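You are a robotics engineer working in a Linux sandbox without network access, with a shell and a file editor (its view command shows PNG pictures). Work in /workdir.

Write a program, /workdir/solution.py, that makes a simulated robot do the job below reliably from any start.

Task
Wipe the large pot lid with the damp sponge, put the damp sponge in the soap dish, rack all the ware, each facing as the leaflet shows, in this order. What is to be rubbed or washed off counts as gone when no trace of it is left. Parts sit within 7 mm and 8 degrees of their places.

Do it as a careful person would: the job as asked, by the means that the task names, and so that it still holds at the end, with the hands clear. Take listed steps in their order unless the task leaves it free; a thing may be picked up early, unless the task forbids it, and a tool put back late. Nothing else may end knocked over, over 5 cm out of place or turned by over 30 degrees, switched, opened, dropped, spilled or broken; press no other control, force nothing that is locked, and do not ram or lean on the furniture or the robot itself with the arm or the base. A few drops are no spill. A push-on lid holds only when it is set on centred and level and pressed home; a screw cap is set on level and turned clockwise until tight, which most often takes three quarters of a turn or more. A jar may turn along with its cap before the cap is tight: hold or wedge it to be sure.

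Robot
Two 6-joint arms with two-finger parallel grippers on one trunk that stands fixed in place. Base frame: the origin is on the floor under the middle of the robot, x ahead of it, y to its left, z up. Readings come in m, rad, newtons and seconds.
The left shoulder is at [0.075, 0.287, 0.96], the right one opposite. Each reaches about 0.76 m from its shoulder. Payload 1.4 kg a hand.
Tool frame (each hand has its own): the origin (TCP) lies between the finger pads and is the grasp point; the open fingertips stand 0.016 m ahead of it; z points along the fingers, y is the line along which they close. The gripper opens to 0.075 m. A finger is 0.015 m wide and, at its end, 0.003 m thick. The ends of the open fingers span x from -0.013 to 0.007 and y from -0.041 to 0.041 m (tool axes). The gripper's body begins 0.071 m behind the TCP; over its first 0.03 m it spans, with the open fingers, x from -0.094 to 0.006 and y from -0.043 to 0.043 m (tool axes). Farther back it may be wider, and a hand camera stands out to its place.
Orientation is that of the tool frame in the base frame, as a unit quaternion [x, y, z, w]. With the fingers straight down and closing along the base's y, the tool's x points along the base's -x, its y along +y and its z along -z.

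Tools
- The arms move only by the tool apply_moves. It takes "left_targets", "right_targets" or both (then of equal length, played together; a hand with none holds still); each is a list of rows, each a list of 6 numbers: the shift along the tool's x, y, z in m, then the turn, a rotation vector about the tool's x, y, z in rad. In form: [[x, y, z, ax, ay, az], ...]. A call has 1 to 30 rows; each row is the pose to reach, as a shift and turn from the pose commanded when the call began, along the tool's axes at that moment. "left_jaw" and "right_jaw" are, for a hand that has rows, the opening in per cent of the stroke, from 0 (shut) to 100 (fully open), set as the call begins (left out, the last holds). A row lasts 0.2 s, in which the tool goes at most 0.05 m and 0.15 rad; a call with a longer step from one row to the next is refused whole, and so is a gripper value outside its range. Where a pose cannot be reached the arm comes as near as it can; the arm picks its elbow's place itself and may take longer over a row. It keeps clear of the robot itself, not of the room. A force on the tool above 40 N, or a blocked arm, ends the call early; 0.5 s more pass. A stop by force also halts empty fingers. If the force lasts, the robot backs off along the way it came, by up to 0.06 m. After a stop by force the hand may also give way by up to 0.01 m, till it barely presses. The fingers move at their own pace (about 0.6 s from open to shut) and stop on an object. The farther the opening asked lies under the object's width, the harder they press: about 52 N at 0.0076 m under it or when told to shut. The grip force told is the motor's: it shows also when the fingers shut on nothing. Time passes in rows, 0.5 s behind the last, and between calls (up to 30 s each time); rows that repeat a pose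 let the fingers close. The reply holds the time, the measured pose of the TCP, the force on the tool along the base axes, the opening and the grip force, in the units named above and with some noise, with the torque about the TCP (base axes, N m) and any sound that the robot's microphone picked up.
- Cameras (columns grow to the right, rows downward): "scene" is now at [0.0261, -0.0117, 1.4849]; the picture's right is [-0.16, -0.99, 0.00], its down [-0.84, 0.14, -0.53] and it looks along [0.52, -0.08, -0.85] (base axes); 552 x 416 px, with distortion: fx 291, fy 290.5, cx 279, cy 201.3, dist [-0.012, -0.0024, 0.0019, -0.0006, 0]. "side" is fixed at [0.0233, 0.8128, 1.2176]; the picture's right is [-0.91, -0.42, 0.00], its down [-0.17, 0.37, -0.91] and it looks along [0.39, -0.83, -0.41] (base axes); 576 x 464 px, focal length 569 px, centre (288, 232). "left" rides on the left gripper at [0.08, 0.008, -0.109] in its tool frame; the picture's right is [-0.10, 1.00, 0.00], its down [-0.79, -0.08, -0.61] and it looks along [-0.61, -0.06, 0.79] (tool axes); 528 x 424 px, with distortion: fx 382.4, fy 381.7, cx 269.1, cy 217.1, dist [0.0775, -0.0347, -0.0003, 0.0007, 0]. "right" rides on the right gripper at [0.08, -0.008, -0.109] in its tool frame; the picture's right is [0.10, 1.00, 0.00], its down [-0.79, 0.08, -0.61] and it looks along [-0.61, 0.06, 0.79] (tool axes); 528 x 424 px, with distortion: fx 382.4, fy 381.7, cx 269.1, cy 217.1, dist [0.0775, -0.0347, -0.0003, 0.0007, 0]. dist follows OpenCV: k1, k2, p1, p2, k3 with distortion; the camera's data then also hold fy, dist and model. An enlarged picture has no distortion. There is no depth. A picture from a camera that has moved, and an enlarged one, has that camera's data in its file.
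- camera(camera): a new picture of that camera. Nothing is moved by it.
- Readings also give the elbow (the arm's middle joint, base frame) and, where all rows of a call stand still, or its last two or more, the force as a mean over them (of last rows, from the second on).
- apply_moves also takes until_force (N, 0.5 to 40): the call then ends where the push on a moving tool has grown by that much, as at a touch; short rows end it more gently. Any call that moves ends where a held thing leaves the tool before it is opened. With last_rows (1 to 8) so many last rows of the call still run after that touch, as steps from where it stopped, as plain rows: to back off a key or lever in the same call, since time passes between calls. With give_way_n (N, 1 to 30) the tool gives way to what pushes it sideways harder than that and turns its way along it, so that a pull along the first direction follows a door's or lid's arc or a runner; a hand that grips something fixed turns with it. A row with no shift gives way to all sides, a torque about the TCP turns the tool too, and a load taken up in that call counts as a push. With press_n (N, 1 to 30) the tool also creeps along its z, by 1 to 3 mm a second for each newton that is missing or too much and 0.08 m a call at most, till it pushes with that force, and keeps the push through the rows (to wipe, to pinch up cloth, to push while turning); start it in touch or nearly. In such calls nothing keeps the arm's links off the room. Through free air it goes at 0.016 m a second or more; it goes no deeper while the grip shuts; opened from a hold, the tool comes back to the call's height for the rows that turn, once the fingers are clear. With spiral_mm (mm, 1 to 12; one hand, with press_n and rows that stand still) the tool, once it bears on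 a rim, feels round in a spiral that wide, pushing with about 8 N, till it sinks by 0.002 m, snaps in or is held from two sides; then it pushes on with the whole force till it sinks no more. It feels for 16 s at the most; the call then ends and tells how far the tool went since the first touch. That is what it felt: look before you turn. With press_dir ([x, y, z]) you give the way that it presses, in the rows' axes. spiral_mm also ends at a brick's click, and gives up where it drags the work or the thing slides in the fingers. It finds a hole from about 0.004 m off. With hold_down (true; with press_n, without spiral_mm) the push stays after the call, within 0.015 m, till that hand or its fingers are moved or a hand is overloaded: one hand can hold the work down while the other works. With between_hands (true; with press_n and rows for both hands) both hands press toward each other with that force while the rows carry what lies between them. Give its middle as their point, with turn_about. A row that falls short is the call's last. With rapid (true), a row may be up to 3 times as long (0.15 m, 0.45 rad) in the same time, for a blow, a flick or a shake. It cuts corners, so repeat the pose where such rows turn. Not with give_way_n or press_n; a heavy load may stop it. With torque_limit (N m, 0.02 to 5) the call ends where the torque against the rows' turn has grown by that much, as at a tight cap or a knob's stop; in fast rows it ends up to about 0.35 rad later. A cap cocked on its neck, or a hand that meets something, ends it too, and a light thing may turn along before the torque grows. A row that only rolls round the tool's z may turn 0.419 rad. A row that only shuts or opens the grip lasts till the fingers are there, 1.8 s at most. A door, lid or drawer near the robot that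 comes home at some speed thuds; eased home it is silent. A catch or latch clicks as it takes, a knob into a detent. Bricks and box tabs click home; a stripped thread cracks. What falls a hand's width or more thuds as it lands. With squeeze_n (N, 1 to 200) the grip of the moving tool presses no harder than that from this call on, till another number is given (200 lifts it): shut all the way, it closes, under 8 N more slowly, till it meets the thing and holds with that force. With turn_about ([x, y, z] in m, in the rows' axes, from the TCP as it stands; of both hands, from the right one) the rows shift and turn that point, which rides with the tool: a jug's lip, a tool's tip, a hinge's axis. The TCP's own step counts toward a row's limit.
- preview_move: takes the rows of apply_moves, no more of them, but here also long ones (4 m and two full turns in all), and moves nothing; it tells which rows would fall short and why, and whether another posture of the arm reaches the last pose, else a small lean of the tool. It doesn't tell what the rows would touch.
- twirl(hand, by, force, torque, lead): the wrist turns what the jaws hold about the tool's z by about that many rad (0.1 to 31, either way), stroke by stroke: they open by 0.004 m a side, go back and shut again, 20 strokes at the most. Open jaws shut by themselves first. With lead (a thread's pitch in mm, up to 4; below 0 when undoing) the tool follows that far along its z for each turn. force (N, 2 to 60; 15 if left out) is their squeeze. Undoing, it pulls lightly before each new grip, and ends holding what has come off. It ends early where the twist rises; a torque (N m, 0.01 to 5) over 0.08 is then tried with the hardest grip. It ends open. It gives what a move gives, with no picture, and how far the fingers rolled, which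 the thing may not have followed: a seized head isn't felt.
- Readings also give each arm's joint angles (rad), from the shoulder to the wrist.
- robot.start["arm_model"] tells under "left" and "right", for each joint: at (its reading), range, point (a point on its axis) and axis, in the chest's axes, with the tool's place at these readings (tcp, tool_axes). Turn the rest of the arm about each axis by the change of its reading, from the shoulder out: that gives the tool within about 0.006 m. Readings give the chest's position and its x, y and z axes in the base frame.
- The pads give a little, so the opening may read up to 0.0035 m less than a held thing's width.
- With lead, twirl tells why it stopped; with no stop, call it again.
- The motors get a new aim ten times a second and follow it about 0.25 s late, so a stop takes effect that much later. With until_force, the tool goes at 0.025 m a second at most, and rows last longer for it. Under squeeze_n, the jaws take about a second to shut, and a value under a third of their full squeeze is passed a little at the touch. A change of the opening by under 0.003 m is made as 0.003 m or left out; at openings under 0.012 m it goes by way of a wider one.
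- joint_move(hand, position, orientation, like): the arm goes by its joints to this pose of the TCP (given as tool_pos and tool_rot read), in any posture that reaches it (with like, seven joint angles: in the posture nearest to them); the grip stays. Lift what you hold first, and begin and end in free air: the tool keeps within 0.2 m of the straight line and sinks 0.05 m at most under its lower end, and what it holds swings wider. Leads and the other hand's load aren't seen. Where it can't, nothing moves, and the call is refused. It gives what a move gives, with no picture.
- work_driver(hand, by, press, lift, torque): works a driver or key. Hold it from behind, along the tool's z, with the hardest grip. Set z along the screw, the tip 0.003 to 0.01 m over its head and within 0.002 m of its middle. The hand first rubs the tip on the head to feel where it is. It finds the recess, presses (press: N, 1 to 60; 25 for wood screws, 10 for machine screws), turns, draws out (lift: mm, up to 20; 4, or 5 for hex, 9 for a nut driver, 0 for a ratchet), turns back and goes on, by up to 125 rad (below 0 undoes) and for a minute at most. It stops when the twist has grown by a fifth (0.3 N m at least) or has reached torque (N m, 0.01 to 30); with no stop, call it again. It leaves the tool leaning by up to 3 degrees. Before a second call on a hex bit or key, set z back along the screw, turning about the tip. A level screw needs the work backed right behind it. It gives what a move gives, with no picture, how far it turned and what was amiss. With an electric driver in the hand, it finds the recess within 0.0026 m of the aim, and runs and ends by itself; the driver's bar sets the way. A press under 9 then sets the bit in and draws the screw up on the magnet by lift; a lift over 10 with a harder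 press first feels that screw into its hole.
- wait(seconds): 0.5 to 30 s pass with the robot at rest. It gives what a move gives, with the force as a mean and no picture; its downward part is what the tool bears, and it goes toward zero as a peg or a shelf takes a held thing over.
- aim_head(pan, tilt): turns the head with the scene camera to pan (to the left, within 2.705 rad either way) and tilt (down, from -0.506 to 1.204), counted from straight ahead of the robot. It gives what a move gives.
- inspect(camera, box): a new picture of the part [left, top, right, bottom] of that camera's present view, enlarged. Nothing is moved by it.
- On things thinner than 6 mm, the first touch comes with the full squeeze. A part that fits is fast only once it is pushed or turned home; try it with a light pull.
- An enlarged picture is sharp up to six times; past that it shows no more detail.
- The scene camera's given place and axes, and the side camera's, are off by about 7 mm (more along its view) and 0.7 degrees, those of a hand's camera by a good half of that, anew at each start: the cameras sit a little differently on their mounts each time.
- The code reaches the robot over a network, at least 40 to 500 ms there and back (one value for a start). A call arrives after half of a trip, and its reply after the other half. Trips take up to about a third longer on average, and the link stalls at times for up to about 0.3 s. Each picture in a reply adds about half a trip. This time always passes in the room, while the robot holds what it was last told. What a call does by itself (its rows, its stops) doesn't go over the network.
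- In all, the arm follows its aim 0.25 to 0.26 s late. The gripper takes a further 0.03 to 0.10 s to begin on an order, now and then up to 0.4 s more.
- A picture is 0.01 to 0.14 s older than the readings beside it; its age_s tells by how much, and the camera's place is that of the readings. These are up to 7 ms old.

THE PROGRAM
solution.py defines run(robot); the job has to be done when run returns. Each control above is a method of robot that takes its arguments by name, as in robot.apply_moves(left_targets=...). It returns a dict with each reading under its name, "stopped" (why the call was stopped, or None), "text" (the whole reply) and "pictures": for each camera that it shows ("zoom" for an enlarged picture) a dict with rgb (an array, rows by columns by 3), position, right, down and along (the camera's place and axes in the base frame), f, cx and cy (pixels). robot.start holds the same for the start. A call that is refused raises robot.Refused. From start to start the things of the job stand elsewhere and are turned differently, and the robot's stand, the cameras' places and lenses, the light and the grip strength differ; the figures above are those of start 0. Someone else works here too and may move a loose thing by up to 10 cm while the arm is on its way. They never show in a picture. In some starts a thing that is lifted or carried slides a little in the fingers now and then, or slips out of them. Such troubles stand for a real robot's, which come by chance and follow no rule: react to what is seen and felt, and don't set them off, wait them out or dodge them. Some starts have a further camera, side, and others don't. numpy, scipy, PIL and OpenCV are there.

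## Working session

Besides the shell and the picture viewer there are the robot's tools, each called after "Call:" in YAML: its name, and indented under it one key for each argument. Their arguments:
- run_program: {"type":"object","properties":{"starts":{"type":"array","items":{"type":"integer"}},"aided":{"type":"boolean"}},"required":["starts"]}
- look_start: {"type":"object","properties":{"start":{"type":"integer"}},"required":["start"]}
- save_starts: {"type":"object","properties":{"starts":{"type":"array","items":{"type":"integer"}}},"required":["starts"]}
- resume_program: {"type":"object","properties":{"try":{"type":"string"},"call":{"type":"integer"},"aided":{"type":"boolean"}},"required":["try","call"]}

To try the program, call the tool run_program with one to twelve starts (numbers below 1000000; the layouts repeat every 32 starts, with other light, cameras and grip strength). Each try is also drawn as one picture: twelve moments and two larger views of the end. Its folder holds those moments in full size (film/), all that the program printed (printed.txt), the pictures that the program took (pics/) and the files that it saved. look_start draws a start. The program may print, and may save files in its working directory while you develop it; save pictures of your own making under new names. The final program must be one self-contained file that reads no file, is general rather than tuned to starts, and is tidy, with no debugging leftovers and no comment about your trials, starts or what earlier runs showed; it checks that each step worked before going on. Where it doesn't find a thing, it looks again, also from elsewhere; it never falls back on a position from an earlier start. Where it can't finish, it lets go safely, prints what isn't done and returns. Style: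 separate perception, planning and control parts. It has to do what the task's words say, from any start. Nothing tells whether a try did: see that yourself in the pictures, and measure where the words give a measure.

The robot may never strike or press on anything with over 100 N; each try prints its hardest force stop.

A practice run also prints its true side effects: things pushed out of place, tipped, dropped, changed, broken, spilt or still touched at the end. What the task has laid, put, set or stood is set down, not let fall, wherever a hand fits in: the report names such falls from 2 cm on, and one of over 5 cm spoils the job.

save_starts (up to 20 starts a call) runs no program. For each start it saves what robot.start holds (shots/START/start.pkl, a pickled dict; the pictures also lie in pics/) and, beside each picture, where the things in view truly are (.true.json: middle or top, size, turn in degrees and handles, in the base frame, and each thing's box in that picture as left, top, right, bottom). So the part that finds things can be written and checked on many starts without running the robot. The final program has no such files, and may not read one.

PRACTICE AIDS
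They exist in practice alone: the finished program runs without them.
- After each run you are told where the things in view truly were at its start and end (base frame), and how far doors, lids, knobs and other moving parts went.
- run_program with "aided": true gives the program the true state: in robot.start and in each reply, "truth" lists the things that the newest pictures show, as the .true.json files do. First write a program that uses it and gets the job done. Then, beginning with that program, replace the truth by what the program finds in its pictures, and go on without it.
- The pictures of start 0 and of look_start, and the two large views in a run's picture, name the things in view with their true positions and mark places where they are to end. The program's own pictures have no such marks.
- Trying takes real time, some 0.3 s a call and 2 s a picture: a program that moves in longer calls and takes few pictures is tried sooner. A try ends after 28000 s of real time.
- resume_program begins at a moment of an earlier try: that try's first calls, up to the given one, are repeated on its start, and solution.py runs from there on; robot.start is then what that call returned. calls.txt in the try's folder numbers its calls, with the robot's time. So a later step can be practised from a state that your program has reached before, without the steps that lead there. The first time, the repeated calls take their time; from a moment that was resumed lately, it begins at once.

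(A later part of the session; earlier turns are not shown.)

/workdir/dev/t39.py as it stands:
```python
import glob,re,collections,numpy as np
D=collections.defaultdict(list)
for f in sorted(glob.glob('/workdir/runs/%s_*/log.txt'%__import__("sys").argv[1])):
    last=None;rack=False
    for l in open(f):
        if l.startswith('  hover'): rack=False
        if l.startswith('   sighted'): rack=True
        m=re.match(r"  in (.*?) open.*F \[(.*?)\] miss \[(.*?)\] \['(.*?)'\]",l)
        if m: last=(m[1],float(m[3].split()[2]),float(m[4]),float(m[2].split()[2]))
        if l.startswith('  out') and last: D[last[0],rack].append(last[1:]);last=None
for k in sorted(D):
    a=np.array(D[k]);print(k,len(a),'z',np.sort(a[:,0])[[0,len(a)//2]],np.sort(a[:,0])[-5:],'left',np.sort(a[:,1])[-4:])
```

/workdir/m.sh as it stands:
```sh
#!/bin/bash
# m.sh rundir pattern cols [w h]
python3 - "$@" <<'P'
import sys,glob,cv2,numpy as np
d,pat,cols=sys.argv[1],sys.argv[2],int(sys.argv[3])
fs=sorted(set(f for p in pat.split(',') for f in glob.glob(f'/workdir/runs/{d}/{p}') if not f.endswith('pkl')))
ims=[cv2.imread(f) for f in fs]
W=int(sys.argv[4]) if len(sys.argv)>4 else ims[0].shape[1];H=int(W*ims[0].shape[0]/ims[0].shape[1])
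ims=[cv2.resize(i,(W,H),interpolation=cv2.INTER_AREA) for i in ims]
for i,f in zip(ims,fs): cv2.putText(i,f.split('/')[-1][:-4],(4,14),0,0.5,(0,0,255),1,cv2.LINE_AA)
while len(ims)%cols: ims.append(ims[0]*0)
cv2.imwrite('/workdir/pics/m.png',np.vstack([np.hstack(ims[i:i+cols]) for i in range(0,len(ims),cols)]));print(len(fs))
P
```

```bash
cd /workdir/dev; python3 ins.py 039 bad | cut -c1-140; sed -i 's/035_/%s_/; s/log.txt.))/log.txt\x27%__import__("sys").argv[1]))/' t39.py; python3 t39.py 039; grep -h "clean?" ../runs/039_*/log.txt | cut -c1-40 | paste - - -
```

```text
('bowl', False, 'ok') 10
('bowl', True, 'ok') 25
('cutlery cup', False, '') 2
('cutlery cup', False, 'ok') 11
('large lid', False, 'ok') 10
('plate', False, '') 9
('plate', False, 'ok') 25
('plate', True, '') 1
('plate', True, 'ok') 9
('small lid', False, 'ok') 10
('tumbler', False, 'ok') 28
('tumbler', True, 'ok') 8
33 plate r 561.7 3.6 0.73 [ 5.6 -0. -3.5 -0.1 24.7 0. ] d101 |  | [2, 4, 4, 8] ok
33 cutlery r 728.1 56.6 0.82 [-0.5 0. -0.6 0.7 1.7 -0.1] d112 |  | [2, 6, 3, 8] ok
38 plate l 600.7 2.4 0.63 [ -6. -0. -1.6 -0.3 -42.2 -0.1] d040 | 0.91 864 [ 1.9 0.7 -1.4 2.7 4.2 2. | [2, 4, 5, 8] ok
44 cutlery r 763.3 55.9 0.86 [ -1.2 -0.4 1.4 -7. -35.5 3.2] d092 |  | [] 
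47 plate l 604.9 1.9 0.63 [ -8.3 -0. 6.5 -0.1 -49.3 -0. ] d041 |  | [2, 3, 9, 8] ok
47 cutlery r 723.9 56.0 0.94 [ -1.5 -0.6 0.6 7.5 -55.5 -2.2] d096 |  | [2, 8, 7, 4] ok
48 plate l 634.7 2.1 0.48 [ 2.4 0. 1. -0.1 51.7 -0. ] d036 |  | [5, 5, 5, 11] 
49 plate r 549.9 4.3 0.55 [ 1.6 0. -1.1 0. -53.8 0.1] d063 |  | [2, 8, 6, 30] 
54 plate l 540.2 4.6 0.57 [ -1.1 0. -7.4 -0.3 -18.2 -0. ] d080 |  | [2, 3, 3, 32] 
54 plate l 540.2 4.1 0.60 [ 0.9 0. 1. -0.4 -17.4 -0. ] d082 |  | [2, 3, 3, 12] 
54 plate l 540.2 2.3 0.61 [ -4.7 0. 5.3 -0.3 -48.7 0. ] d084 |  | [2, 2, 2, 9] ok
54 plate r 590.4 2.1 0.48 [-0.3 -0. -3.4 0.2 3.4 -0. ] d090 |  | [4, 6, 6, 9] 
54 plate r 590.4 2.1 0.53 [-0.9 -0. 2.3 0.2 0.3 -0. ] d092 |  | [10, 13] 
54 plate r 590.4 2.1 0.64 [-1.5 -0. 4.4 0.1 1.3 -0. ] d095 |  | [9, 14] 
54 plate r 590.4 2.1 0.47 [ 1.7 -0. -4.3 0.2 -0.9 0. ] d098 |  | [10, 14] 
55 plate l 591.5 2.2 0.69 [ -3.4 -0. -5.7 -0.1 -46.1 -0.1] d054 | 0.95 817 [-0.2 3. -1.8 -0.6 -3.2 5 | [3, 4, 4, 9] 
55 plate r 640.3 2.2 0.49 [ 5.7 -0. -2.3 -0. 49.2 0. ] d114 |  | [4, 4, 3, 10] 
61 plate r 535.7 5.0 0.78 [-1.6 0. -5.4 -0.4 51. -0. ] d093 |  | [4, 3, 3, 8] ok
62 plate l 616.7 2.0 0.50 [ 4.6 0. 0.8 -0.1 52.8 0. ] d039 |  | [2, 3, 3, 8] ok
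62 cutlery r 712.2 56.1 0.89 [-0.2 0.3 -0.7 0.3 -5.8 -0. ] d093 |  | [2, 6, 5, 11] 
62 cutlery r 712.2 56.1 0.90 [ 1.8 -0.9 -3.6 11.3 14.6 -3.3] d095 |  | [1, 8, 6, 14] 
62 cutlery r 712.2 55.8 0.89 [ 4. 0.1 -6. -5.3 74.2 1.7] d097 |  | [2, 8, 6, 3] ok
('bowl', True) 35 z [-0.   1.4] [2.9 3.2 3.3 3.9 5. ] left [3.4 3.5 3.9 5.2]
('cutlery cup', True) 11 z [0.1 2.1] [2.5 2.7 3.1 3.3 3.5] left [3.3 3.7 4.6 8.2]
('large lid', False) 13 z [0.6 1.7] [2.3 2.3 3.  3.3 3.5] left [3.1 3.5 3.6 3.7]
('large lid', True) 10 z [1.6 4.5] [4.5 4.6 4.6 4.9 5.5] left [4.9 4.9 5.1 5.6]
('plate', False) 16 z [2.8 5.8] [7.9 8.  8.  8.1 9.6] left [ 8.7  8.7  9.1 10.4]
('plate', True) 34 z [0.5 3.4] [6.2 6.6 6.8 6.8 6.9] left [7.9 8.1 8.3 8.6]
('small lid', False) 7 z [0.7 1.6] [1.5 1.6 1.9 2.6 2.7] left [2.  2.4 2.7 3. ]
('small lid', True) 10 z [-0.   1.6] [1.6 2.3 3.4 3.4 3.9] left [2.6 3.6 3.7 4.1]
('sponge', False) 42 z [0.  2.1] [4.4 4.4 4.6 4.7 8.7] left [ 5.   5.1  5.5 10.2]
('tumbler', True) 36 z [-0.4  1.9] [4.2 4.2 4.3 5.  5.2] left [4.8 4.9 5.6 5.7]
  clean? 37 [ 6.3  7.2 10.1] d038 t 550 	  clean? 39 [-2.6 -2.  -1.3] d043 t 658 	  clean? 39 [-2.8 -1.9 -1.3] d044 t 658 
  clean? 46 [7.2 8.6 9.4] d017 t 386 c20	  clean? 29 [-3.1 -2.6 -1.1] d022 t 494 	  clean? 29 [-3.2 -2.6 -1.1] d023 t 494 
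  clean? 55 [5.8 6.8 8.5] d017 t 323 c20	  clean? 35 [-0.7 -0.2  2.3] d022 t 430 	  clean? 35 [-0.7 -0.3  2.6] d023 t 430 
  clean? 36 [ 8.8 11.  12.2] d015 t 418 	  clean? 29 [-3.5 -3.2 -2.3] d019 t 524 	  clean? 29 [-3.4 -3.  -2.4] d020 t 524 
  clean? 36 [ 9.3 10.3 10.9] d020 t 373 	  clean? 34 [-3.3 -2.9 -0.9] d024 t 474 	  clean? 34 [-3.3 -2.9 -0.7] d025 t 474 
  clean? 45 [5.1 6.5 9.8] d014 t 343 c16	  clean? 41 [-1.6 -0.8 -0.5] d019 t 475 	  clean? 41 [-1.6 -0.8 -0.4] d020 t 475 
  clean? 54 [ 8.5 10.8 13.4] d017 t 359 	  clean? 26 [-3.2 -2.8 -1.7] d022 t 472 	  clean? 26 [-3.4 -2.4 -1.6] d023 t 472 
  clean? 51 [6.3 7.5 9. ] d018 t 369 c22	  clean? 37 [-7.2 -4.9 -4.1] d023 t 487 	  clean? 37 [-7.2 -4.7 -4.1] d024 t 487 
  clean? 39 [6.6 8.7 9.3] d027 t 447 c29	  clean? 18 [-3.3 -2.9 -1.8] d031 t 543 	  clean? 18 [-3.3 -2.9 -2. ] d032 t 543 
  clean? 40 [10.9 11.6 13.1] d024 t 516 	  clean? 41 [-1.6 -0.7 -0.2] d027 t 598 	  clean? 41 [-1.7 -0.8 -0.2] d028 t 598 
  clean? 55 [ 5.5  7.2 10. ] d017 t 348 	  clean? 27 [-0.6 -0.1  0.4] d022 t 465 	  clean? 27 [-0.4 -0.   0.6] d023 t 465 
  clean? 38 [ 9.3 11.1 12.7] d013 t 339 	  clean? 24 [-2.8 -2.5 -1. ] d017 t 455 	  clean? 24 [-2.9 -2.4 -1. ] d018 t 455 
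```

```bash
cd /workdir; rm -f runs/tmp/*; for p in 44/d017 44/d023 61/d017 61/d023 58/d028 49/d020 55/d032 62/d018; do cp runs/039_start${p}_clean.jpg runs/tmp/${p/\//_}.jpg; done; ./m.sh tmp '*.jpg' 4 450
```

```text
8
```

View /workdir/pics/m.png

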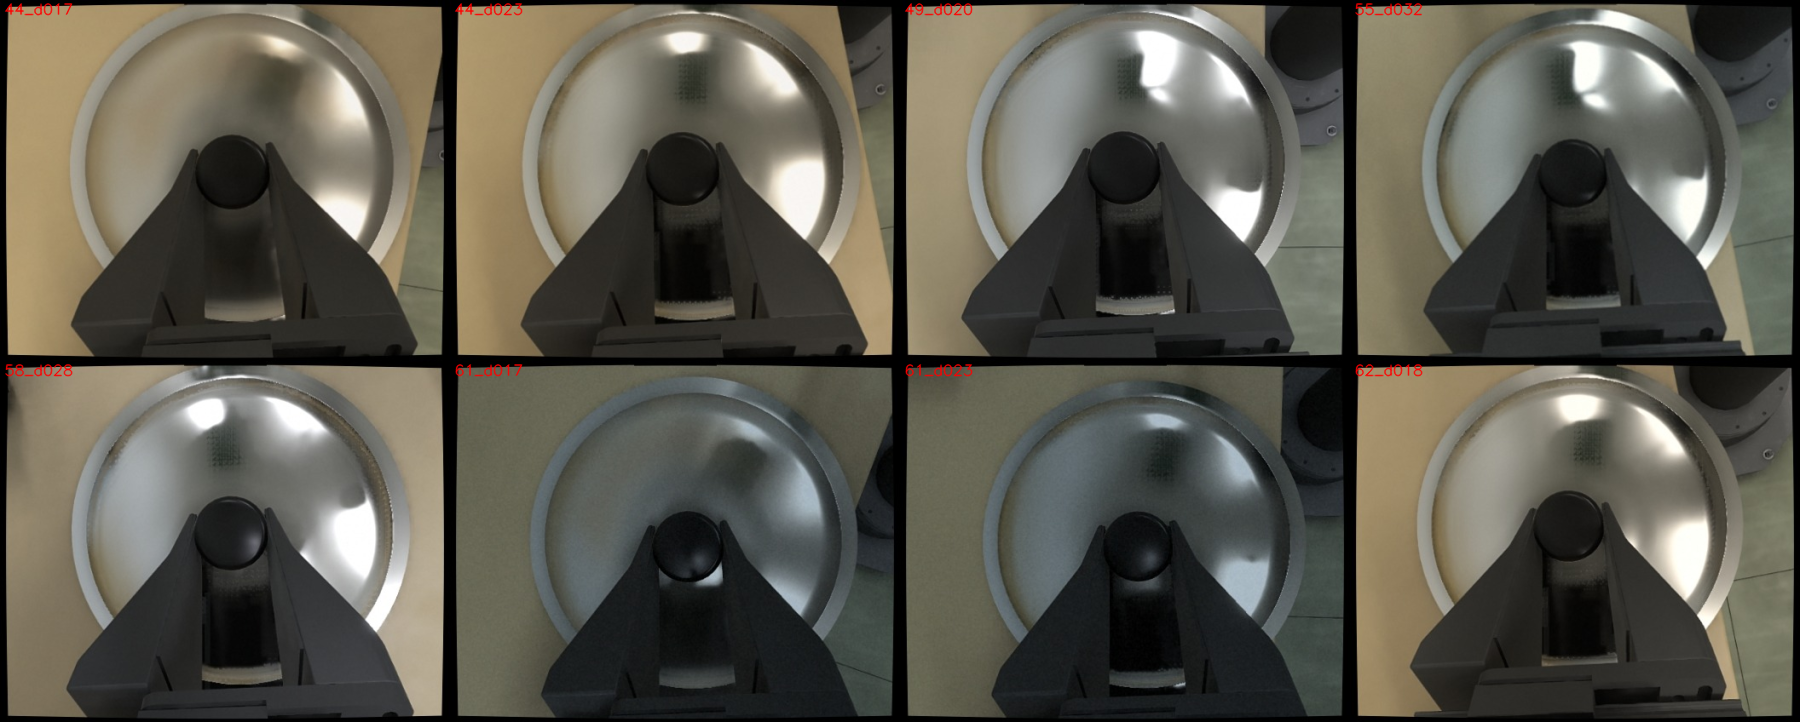

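```bash
cd /workdir/runs; grep -h -A3 "lifted plate" 039_*/log.txt | grep -E "lifted plate|hover plate|TROUBLE" | awk '{printf "%s%s ", ($1=="lifted"?"| ":""), ($1=="TROUBLE"?"T":$4)}'; echo; grep -h "shut plate" 039_*/log.txt | awk '{printf "%s ",$4}'; echo; grep -A6 "^PULL" 039_start48/log.txt 039_start53/log.txt 039_start44/log.txt 039_start33/log.txt | grep -E "PULL|call|survey" | cut -c10-150; grep -B8 -A6 "TROUBLE" 039_start47/log.txt | cut -c1-170; grep -B3 "TROUBLE.*where it" 039_start{33,58,55,48}/log.txt | grep fit | cut -c10-120
```

```text
| 2.3 2.1 | 3.6 3.6 | 2.1 2.1 | 2.4 2.4 | 1.9 1.9 | 2.2 2.2 | 2.2 2.2 | 2.0 2.0 | 4.6 T 4.6 | 2.1 2.1 | 2.1 2.1 | 2.0 2.0 | 1.9 1.9 | 2.2 2.2 | 2.2 2.2 | 2.1 2.1 | 2.1 2.1 | 4.9 4.9 | 2.1 T 2.1 | 4.6 T 4.6 | 2.1 T 2.1 | 2.1 T 2.1 | 2.2 2.2 | 4.3 4.3 | 2.2 2.2 | 2.1 2.1 | 2.1 2.1 | 5.7 T 5.7 | 4.6 4.6 | 2.1 2.1 | 3.7 3.7 | 2.1 2.1 | 2.2 2.2 | 2.2 2.2 | 4.5 4.5 | 4.2 T 4.2 | 4.5 T 4.5 | 2.2 2.2 | 2.0 2.0 | 2.2 2.2 | 2.0 1.5 | 2.2 2.2 | 2.2 2.2 | 2.2 2.2 | 5.0 5.0 | 2.0 2.0 | 2.0 2.0 | 2.0 2.0 | 5.1 5.1 | 2.0 2.0 
5.1 5.5 5.1 7.2 6.0 6.2 5.5 5.2 4.8 5.0 5.5 7.2 6.1 5.6 6.1 6.7 6.1 5.6 5.3 6.3 5.6 4.9 5.6 5.6 7.0 5.0 5.4 5.8 5.8 6.5 5.2 6.2 6.0 6.4 6.7 5.5 7.0 6.7 5.3 6.2 5.0 4.5 7.3 7.0 5.0 6.3 5.7 4.7 5.3 6.3 5.8 5.4 5.8 5.1 6.5 5.4 7.1 6.5 
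48/log.txt:PULL Pull(y=0.065, slide=np.float64(0.028000000000000004)) t 548 c345 w1809 p38
48/log.txt-  call 349 apply_moves t 570.0 stopped in row 12 (right hand): the force on the tool changed by as much as was asked; the commande
48/log.txt-  call 350 apply_moves t 571.4 stopped in row 4 (right hand): the force on the tool changed by as much as was asked; the commanded
48/log.txt-survey seated 14  d031 drainer [-0.1 -0.1] -0.1 t 585 c374 w1850 p42
48/log.txt:PULL Pull(y=0.065, slide=np.float64(0.028000000000000004)) t 585 c374 w1852 p44
48/log.txt-  call 381 apply_moves t 608.6 stopped in row 12 (right hand): the force on the tool changed by as much as was asked; the commande
48/log.txt-  call 382 apply_moves t 610.1 stopped in row 4 (right hand): the force on the tool changed by as much as was asked; the commanded
48/log.txt-survey seated 14  d033 drainer [-0.  -0.1] -0.1 t 624 c406 w1894 p48
53/log.txt:PULL Pull(y=0.065, slide=np.float64(0.035)) t 543 c322 w1954 p35
53/log.txt-  call 328 apply_moves t 563.4 stopped in row 12 (left hand): the force on the tool changed by as much as was asked; the commanded
53/log.txt-  call 329 apply_moves t 564.8 stopped in row 4 (left hand): the force on the tool changed by as much as was asked; the commanded 
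53/log.txt-survey seated 14  d030 drainer [0.1 0.1] -1.8 t 577 c345 w1984 p38
53/log.txt:PULL Pull(y=0.065, slide=np.float64(0.028000000000000004)) t 577 c345 w1988 p40
53/log.txt-survey seated 14  d031 drainer [-13.3   1.1] 0.3 t 617 c371 w2029 p48
44/log.txt:PULL Pull(y=0.065, slide=np.float64(0.035)) t 500 c335 w1743 p30
44/log.txt-survey seated 14  d028 drainer [-18.2   1.2] 2.7 t 540 c369 w1795 p38
33/log.txt:PULL Pull(y=0.065, slide=np.float64(0.021)) t 720 c459 w2242 p55
33/log.txt-  call 463 apply_moves t 736.5 stopped in row 13 (left hand): the force on the tool changed by as much as was asked; the commanded
33/log.txt-survey seated 14  d049 drainer [-12.2   0.5] 1.3 t 758 c486 w2304 p64
survey seated 14  d074 drainer [0.2 0.1] 1.9 t 1191 c675 w2632 p109
SAVED c675 call 675 t 1190.9 wall 2632
MOVE right bowl [ 397.1 -402.3   -0. ] to [ 539.4 -111.5   15.3] merit 2.35 lean 40 t 1191 c675 w2632 p109
   fit ying bowl 0.69 [ 0.1 -1.9  4.3  0.1 -4.9 -0. ] d075
   fit ying bowl 0.57 [-3.1  1.4 -1.6  8.5 -4.3 -0. ] d076
  shut bowl open 63.4 F [-0.1 -1.2  0.5] miss [ 2.5 -0.5  0.4 -0.3 -8.8 -2.7] [] t 1209 c683 w2644 p109
  lifted bowl open 62.7 F [ 1.   0.2 -1.8] miss [-1.3  0.1  0.6  3.6 -1.5 -9.7] [] t 1214 c686 w2649 p109
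  call 687 apply_moves t 1217.2 stopped in row 6 (right hand): the held thing left the tool; the commanded pose is now the measured one ['stopped in row 6 (right hand): t
TROUBLE the right arm was stopped on its way t 1217 c687 w2652 p109 <lambda>>rack_one>carry>put>go>travel
survey seated 14  d078 drainer [0.1 0.1] 1.9 t 1229 c703 w2668 p111
   at bowl [ 454.4 -393.5   -0. ] 0
SAVED c703 call 703 t 1229.2 wall 2668
MOVE right bowl [ 454.4 -393.5   -0. ] to [ 539.3 -111.6   15.3] merit 2.35 lean 40 t 1229 c703 w2668 p111
   fit ying bowl 0.68 [ 1.3 -4.4  0.4 -3.4 -4.7 -0. ] d079
   fit ying bowl 0.61 [ -1.9   2.3   3.5 -10.8   3.    0. ] d080
--
survey seated 14  d083 drainer [0.1 0.1] 1.9 t 1276 c734 w2713 p113
SAVED c734 call 734 t 1275.9 wall 2713
MOVE right bowl [ 541.2 -411.7   -0. ] to [ 541.9 -188.7   15.3] merit 1.95 lean 30 t 1276 c734 w2713 p113
   fit ying bowl 0.69 [ 2.  -1.1  2.7  2.6  3.8  0. ] d084
   fit ying bowl 0.65 [-1.7 -5.4 -0.3 -0.7 -9.7  0. ] d085
  shut bowl open 63.0 F [-0.2  0.   1. ] miss [ 0.3 -1.   0.7  1.7 -0.9  2.1] [] t 1301 c749 w2727 p114
  lifted bowl open 62.4 F [-0.1 -0.2 -2.1] miss [-2.6  0.5 -0.6  4.9  7.8  2.1] [] t 1305 c752 w2732 p114
  call 753 apply_moves t 1308.0 stopped in row 10 (right hand): the held thing left the tool; the commanded pose is now the measured one ['stopped in row 10 (right hand):
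TROUBLE the right arm was stopped on its way t 1308 c753 w2735 p114 <lambda>>rack_one>carry>put>go>travel
  call 757 apply_moves t 1310.5 None ['heard: thud']
survey seated 13 MISSING d087 drainer [0.1 0.1] 1.9 t 1321 c769 w2752 p115
survey seated 13 MISSING d088 drainer [0.1 0.1] 1.9 t 1330 c771 w2757 p115
survey seated 13 MISSING d089 drainer [0.1 0.1] 1.9 t 1334 c773 w2760 p116
survey seated 13 MISSING d090 drainer [0.1 0.1] 1.9 t 1338 c775 w2764 p116
survey seated 13 MISSING d091 drainer [0.1 0.1] 1.9 t 1348 c778 w2770 p116
33/log.txt-   fit ying large lid 0.85 [ 1.1  0.4  0.4  3.4 -2.   0. ] d014
33/log.txt-   fit ying large lid 0.88 [ -0.2 -12.6   1.6  -6.4   0.8  -0. ] d015
33/log.txt-   fit ying sponge 0.56 [  -7.1    8.4    5.7   -3.2   -2.6 -135.4] d022
33/log.txt-   fit ying sponge 0.34 [  2.4  -0.5   0.2  -2.4  -4.8 -46.1] d023
33/log.txt-   fit ying sponge 0.54 [  -6.4    8.7    6.6   -1.1    0.2 -114.2] d026
33/log.txt-   fit ying sponge 0.29 [  1.6  -1.    0.4  -5.4  -8.5 -52.7] d027
58/log.txt-   fit ying large lid 0.88 [-2.8 -7.7  2.5  3.2 -1.2  0. ] d007
58/log.txt-   fit ying large lid 0.89 [  0.8 -11.7   2.4   2.7   0.6   0. ] d014
55/log.txt-   fit ying large lid 0.84 [ -1.7  -1.3  -0.1 -12.6   0.8  -0. ] d008
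55/log.txt-   fit ying large lid 0.04 [ 1.7 -1.3 -0.9 -2.  -6.1  0. ] d009
48/log.txt-   fit ying large lid 0.88 [ 0.6  4.2  0.2 -2.9 -3.5 -0. ] d002
48/log.txt-   fit ying large lid -0.04 [-2.5 -0.5 -1.9 -1.7  1.7  0. ] d003
```

```bash
cd /workdir/runs; grep -h -B1 "lifted plate" 039_*/log.txt | grep -v "^--" | awk '{printf "%s%s", $4, ($1=="lifted"?"\n":">")}' | sort -n | tr '\n' ' '; grep -A3 "small lid is not" 039_start54/log.txt | cut -c1-120; cd ..; rm -f runs/tmp/*; for s in 54 47 62 38 58 44; do cp $(ls runs/039_start$s/d0[34]*_survey.jpg | head -1) runs/tmp/$s.jpg; done; cp $(ls runs/039_start54/*_survey.jpg | tail -1) runs/tmp/54.jpg; ./m.sh tmp '*.jpg' 2 900
```

```text
5.1>2.0 5.1>2.1 5.1>2.3 5.2>2.0 5.2>2.1 5.3>2.0 5.3>2.1 5.3>4.5 5.4>2.0 5.4>2.2 5.4>2.2 5.5>2.1 5.5>2.2 5.5>3.6 5.5>4.6 5.6>2.0 5.6>2.1 5.6>2.1 5.6>2.1 5.6>4.6 5.7>2.2 5.8>2.2 5.8>2.2 5.8>4.3 5.8>5.0 6.0>1.9 6.0>4.6 6.1>1.9 6.1>2.1 6.1>2.2 6.2>2.2 6.2>4.2 6.2>5.7 6.3>2.0 6.3>2.2 6.3>4.9 6.4>2.1 6.5>2.0 6.5>2.0 6.5>2.1 6.7>2.2 6.7>2.2 6.7>3.7 7.0>2.1 7.0>2.2 7.0>2.2 7.1>5.1 7.2>2.1 7.2>2.4 7.3>4.5 TROUBLE the small lid is not where it was t 623 c393 w2002 p37 <lambda>>rack_one>carry>take>grasp>look_closely
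survey seated 14  d037 drainer [-0.   0.1] 1.3 t 634 c415 w2020 p41
   at small lid [778.4 297.8   0. ] 1
SAVED c415 call 415 t 633.8 wall 2020
6
```

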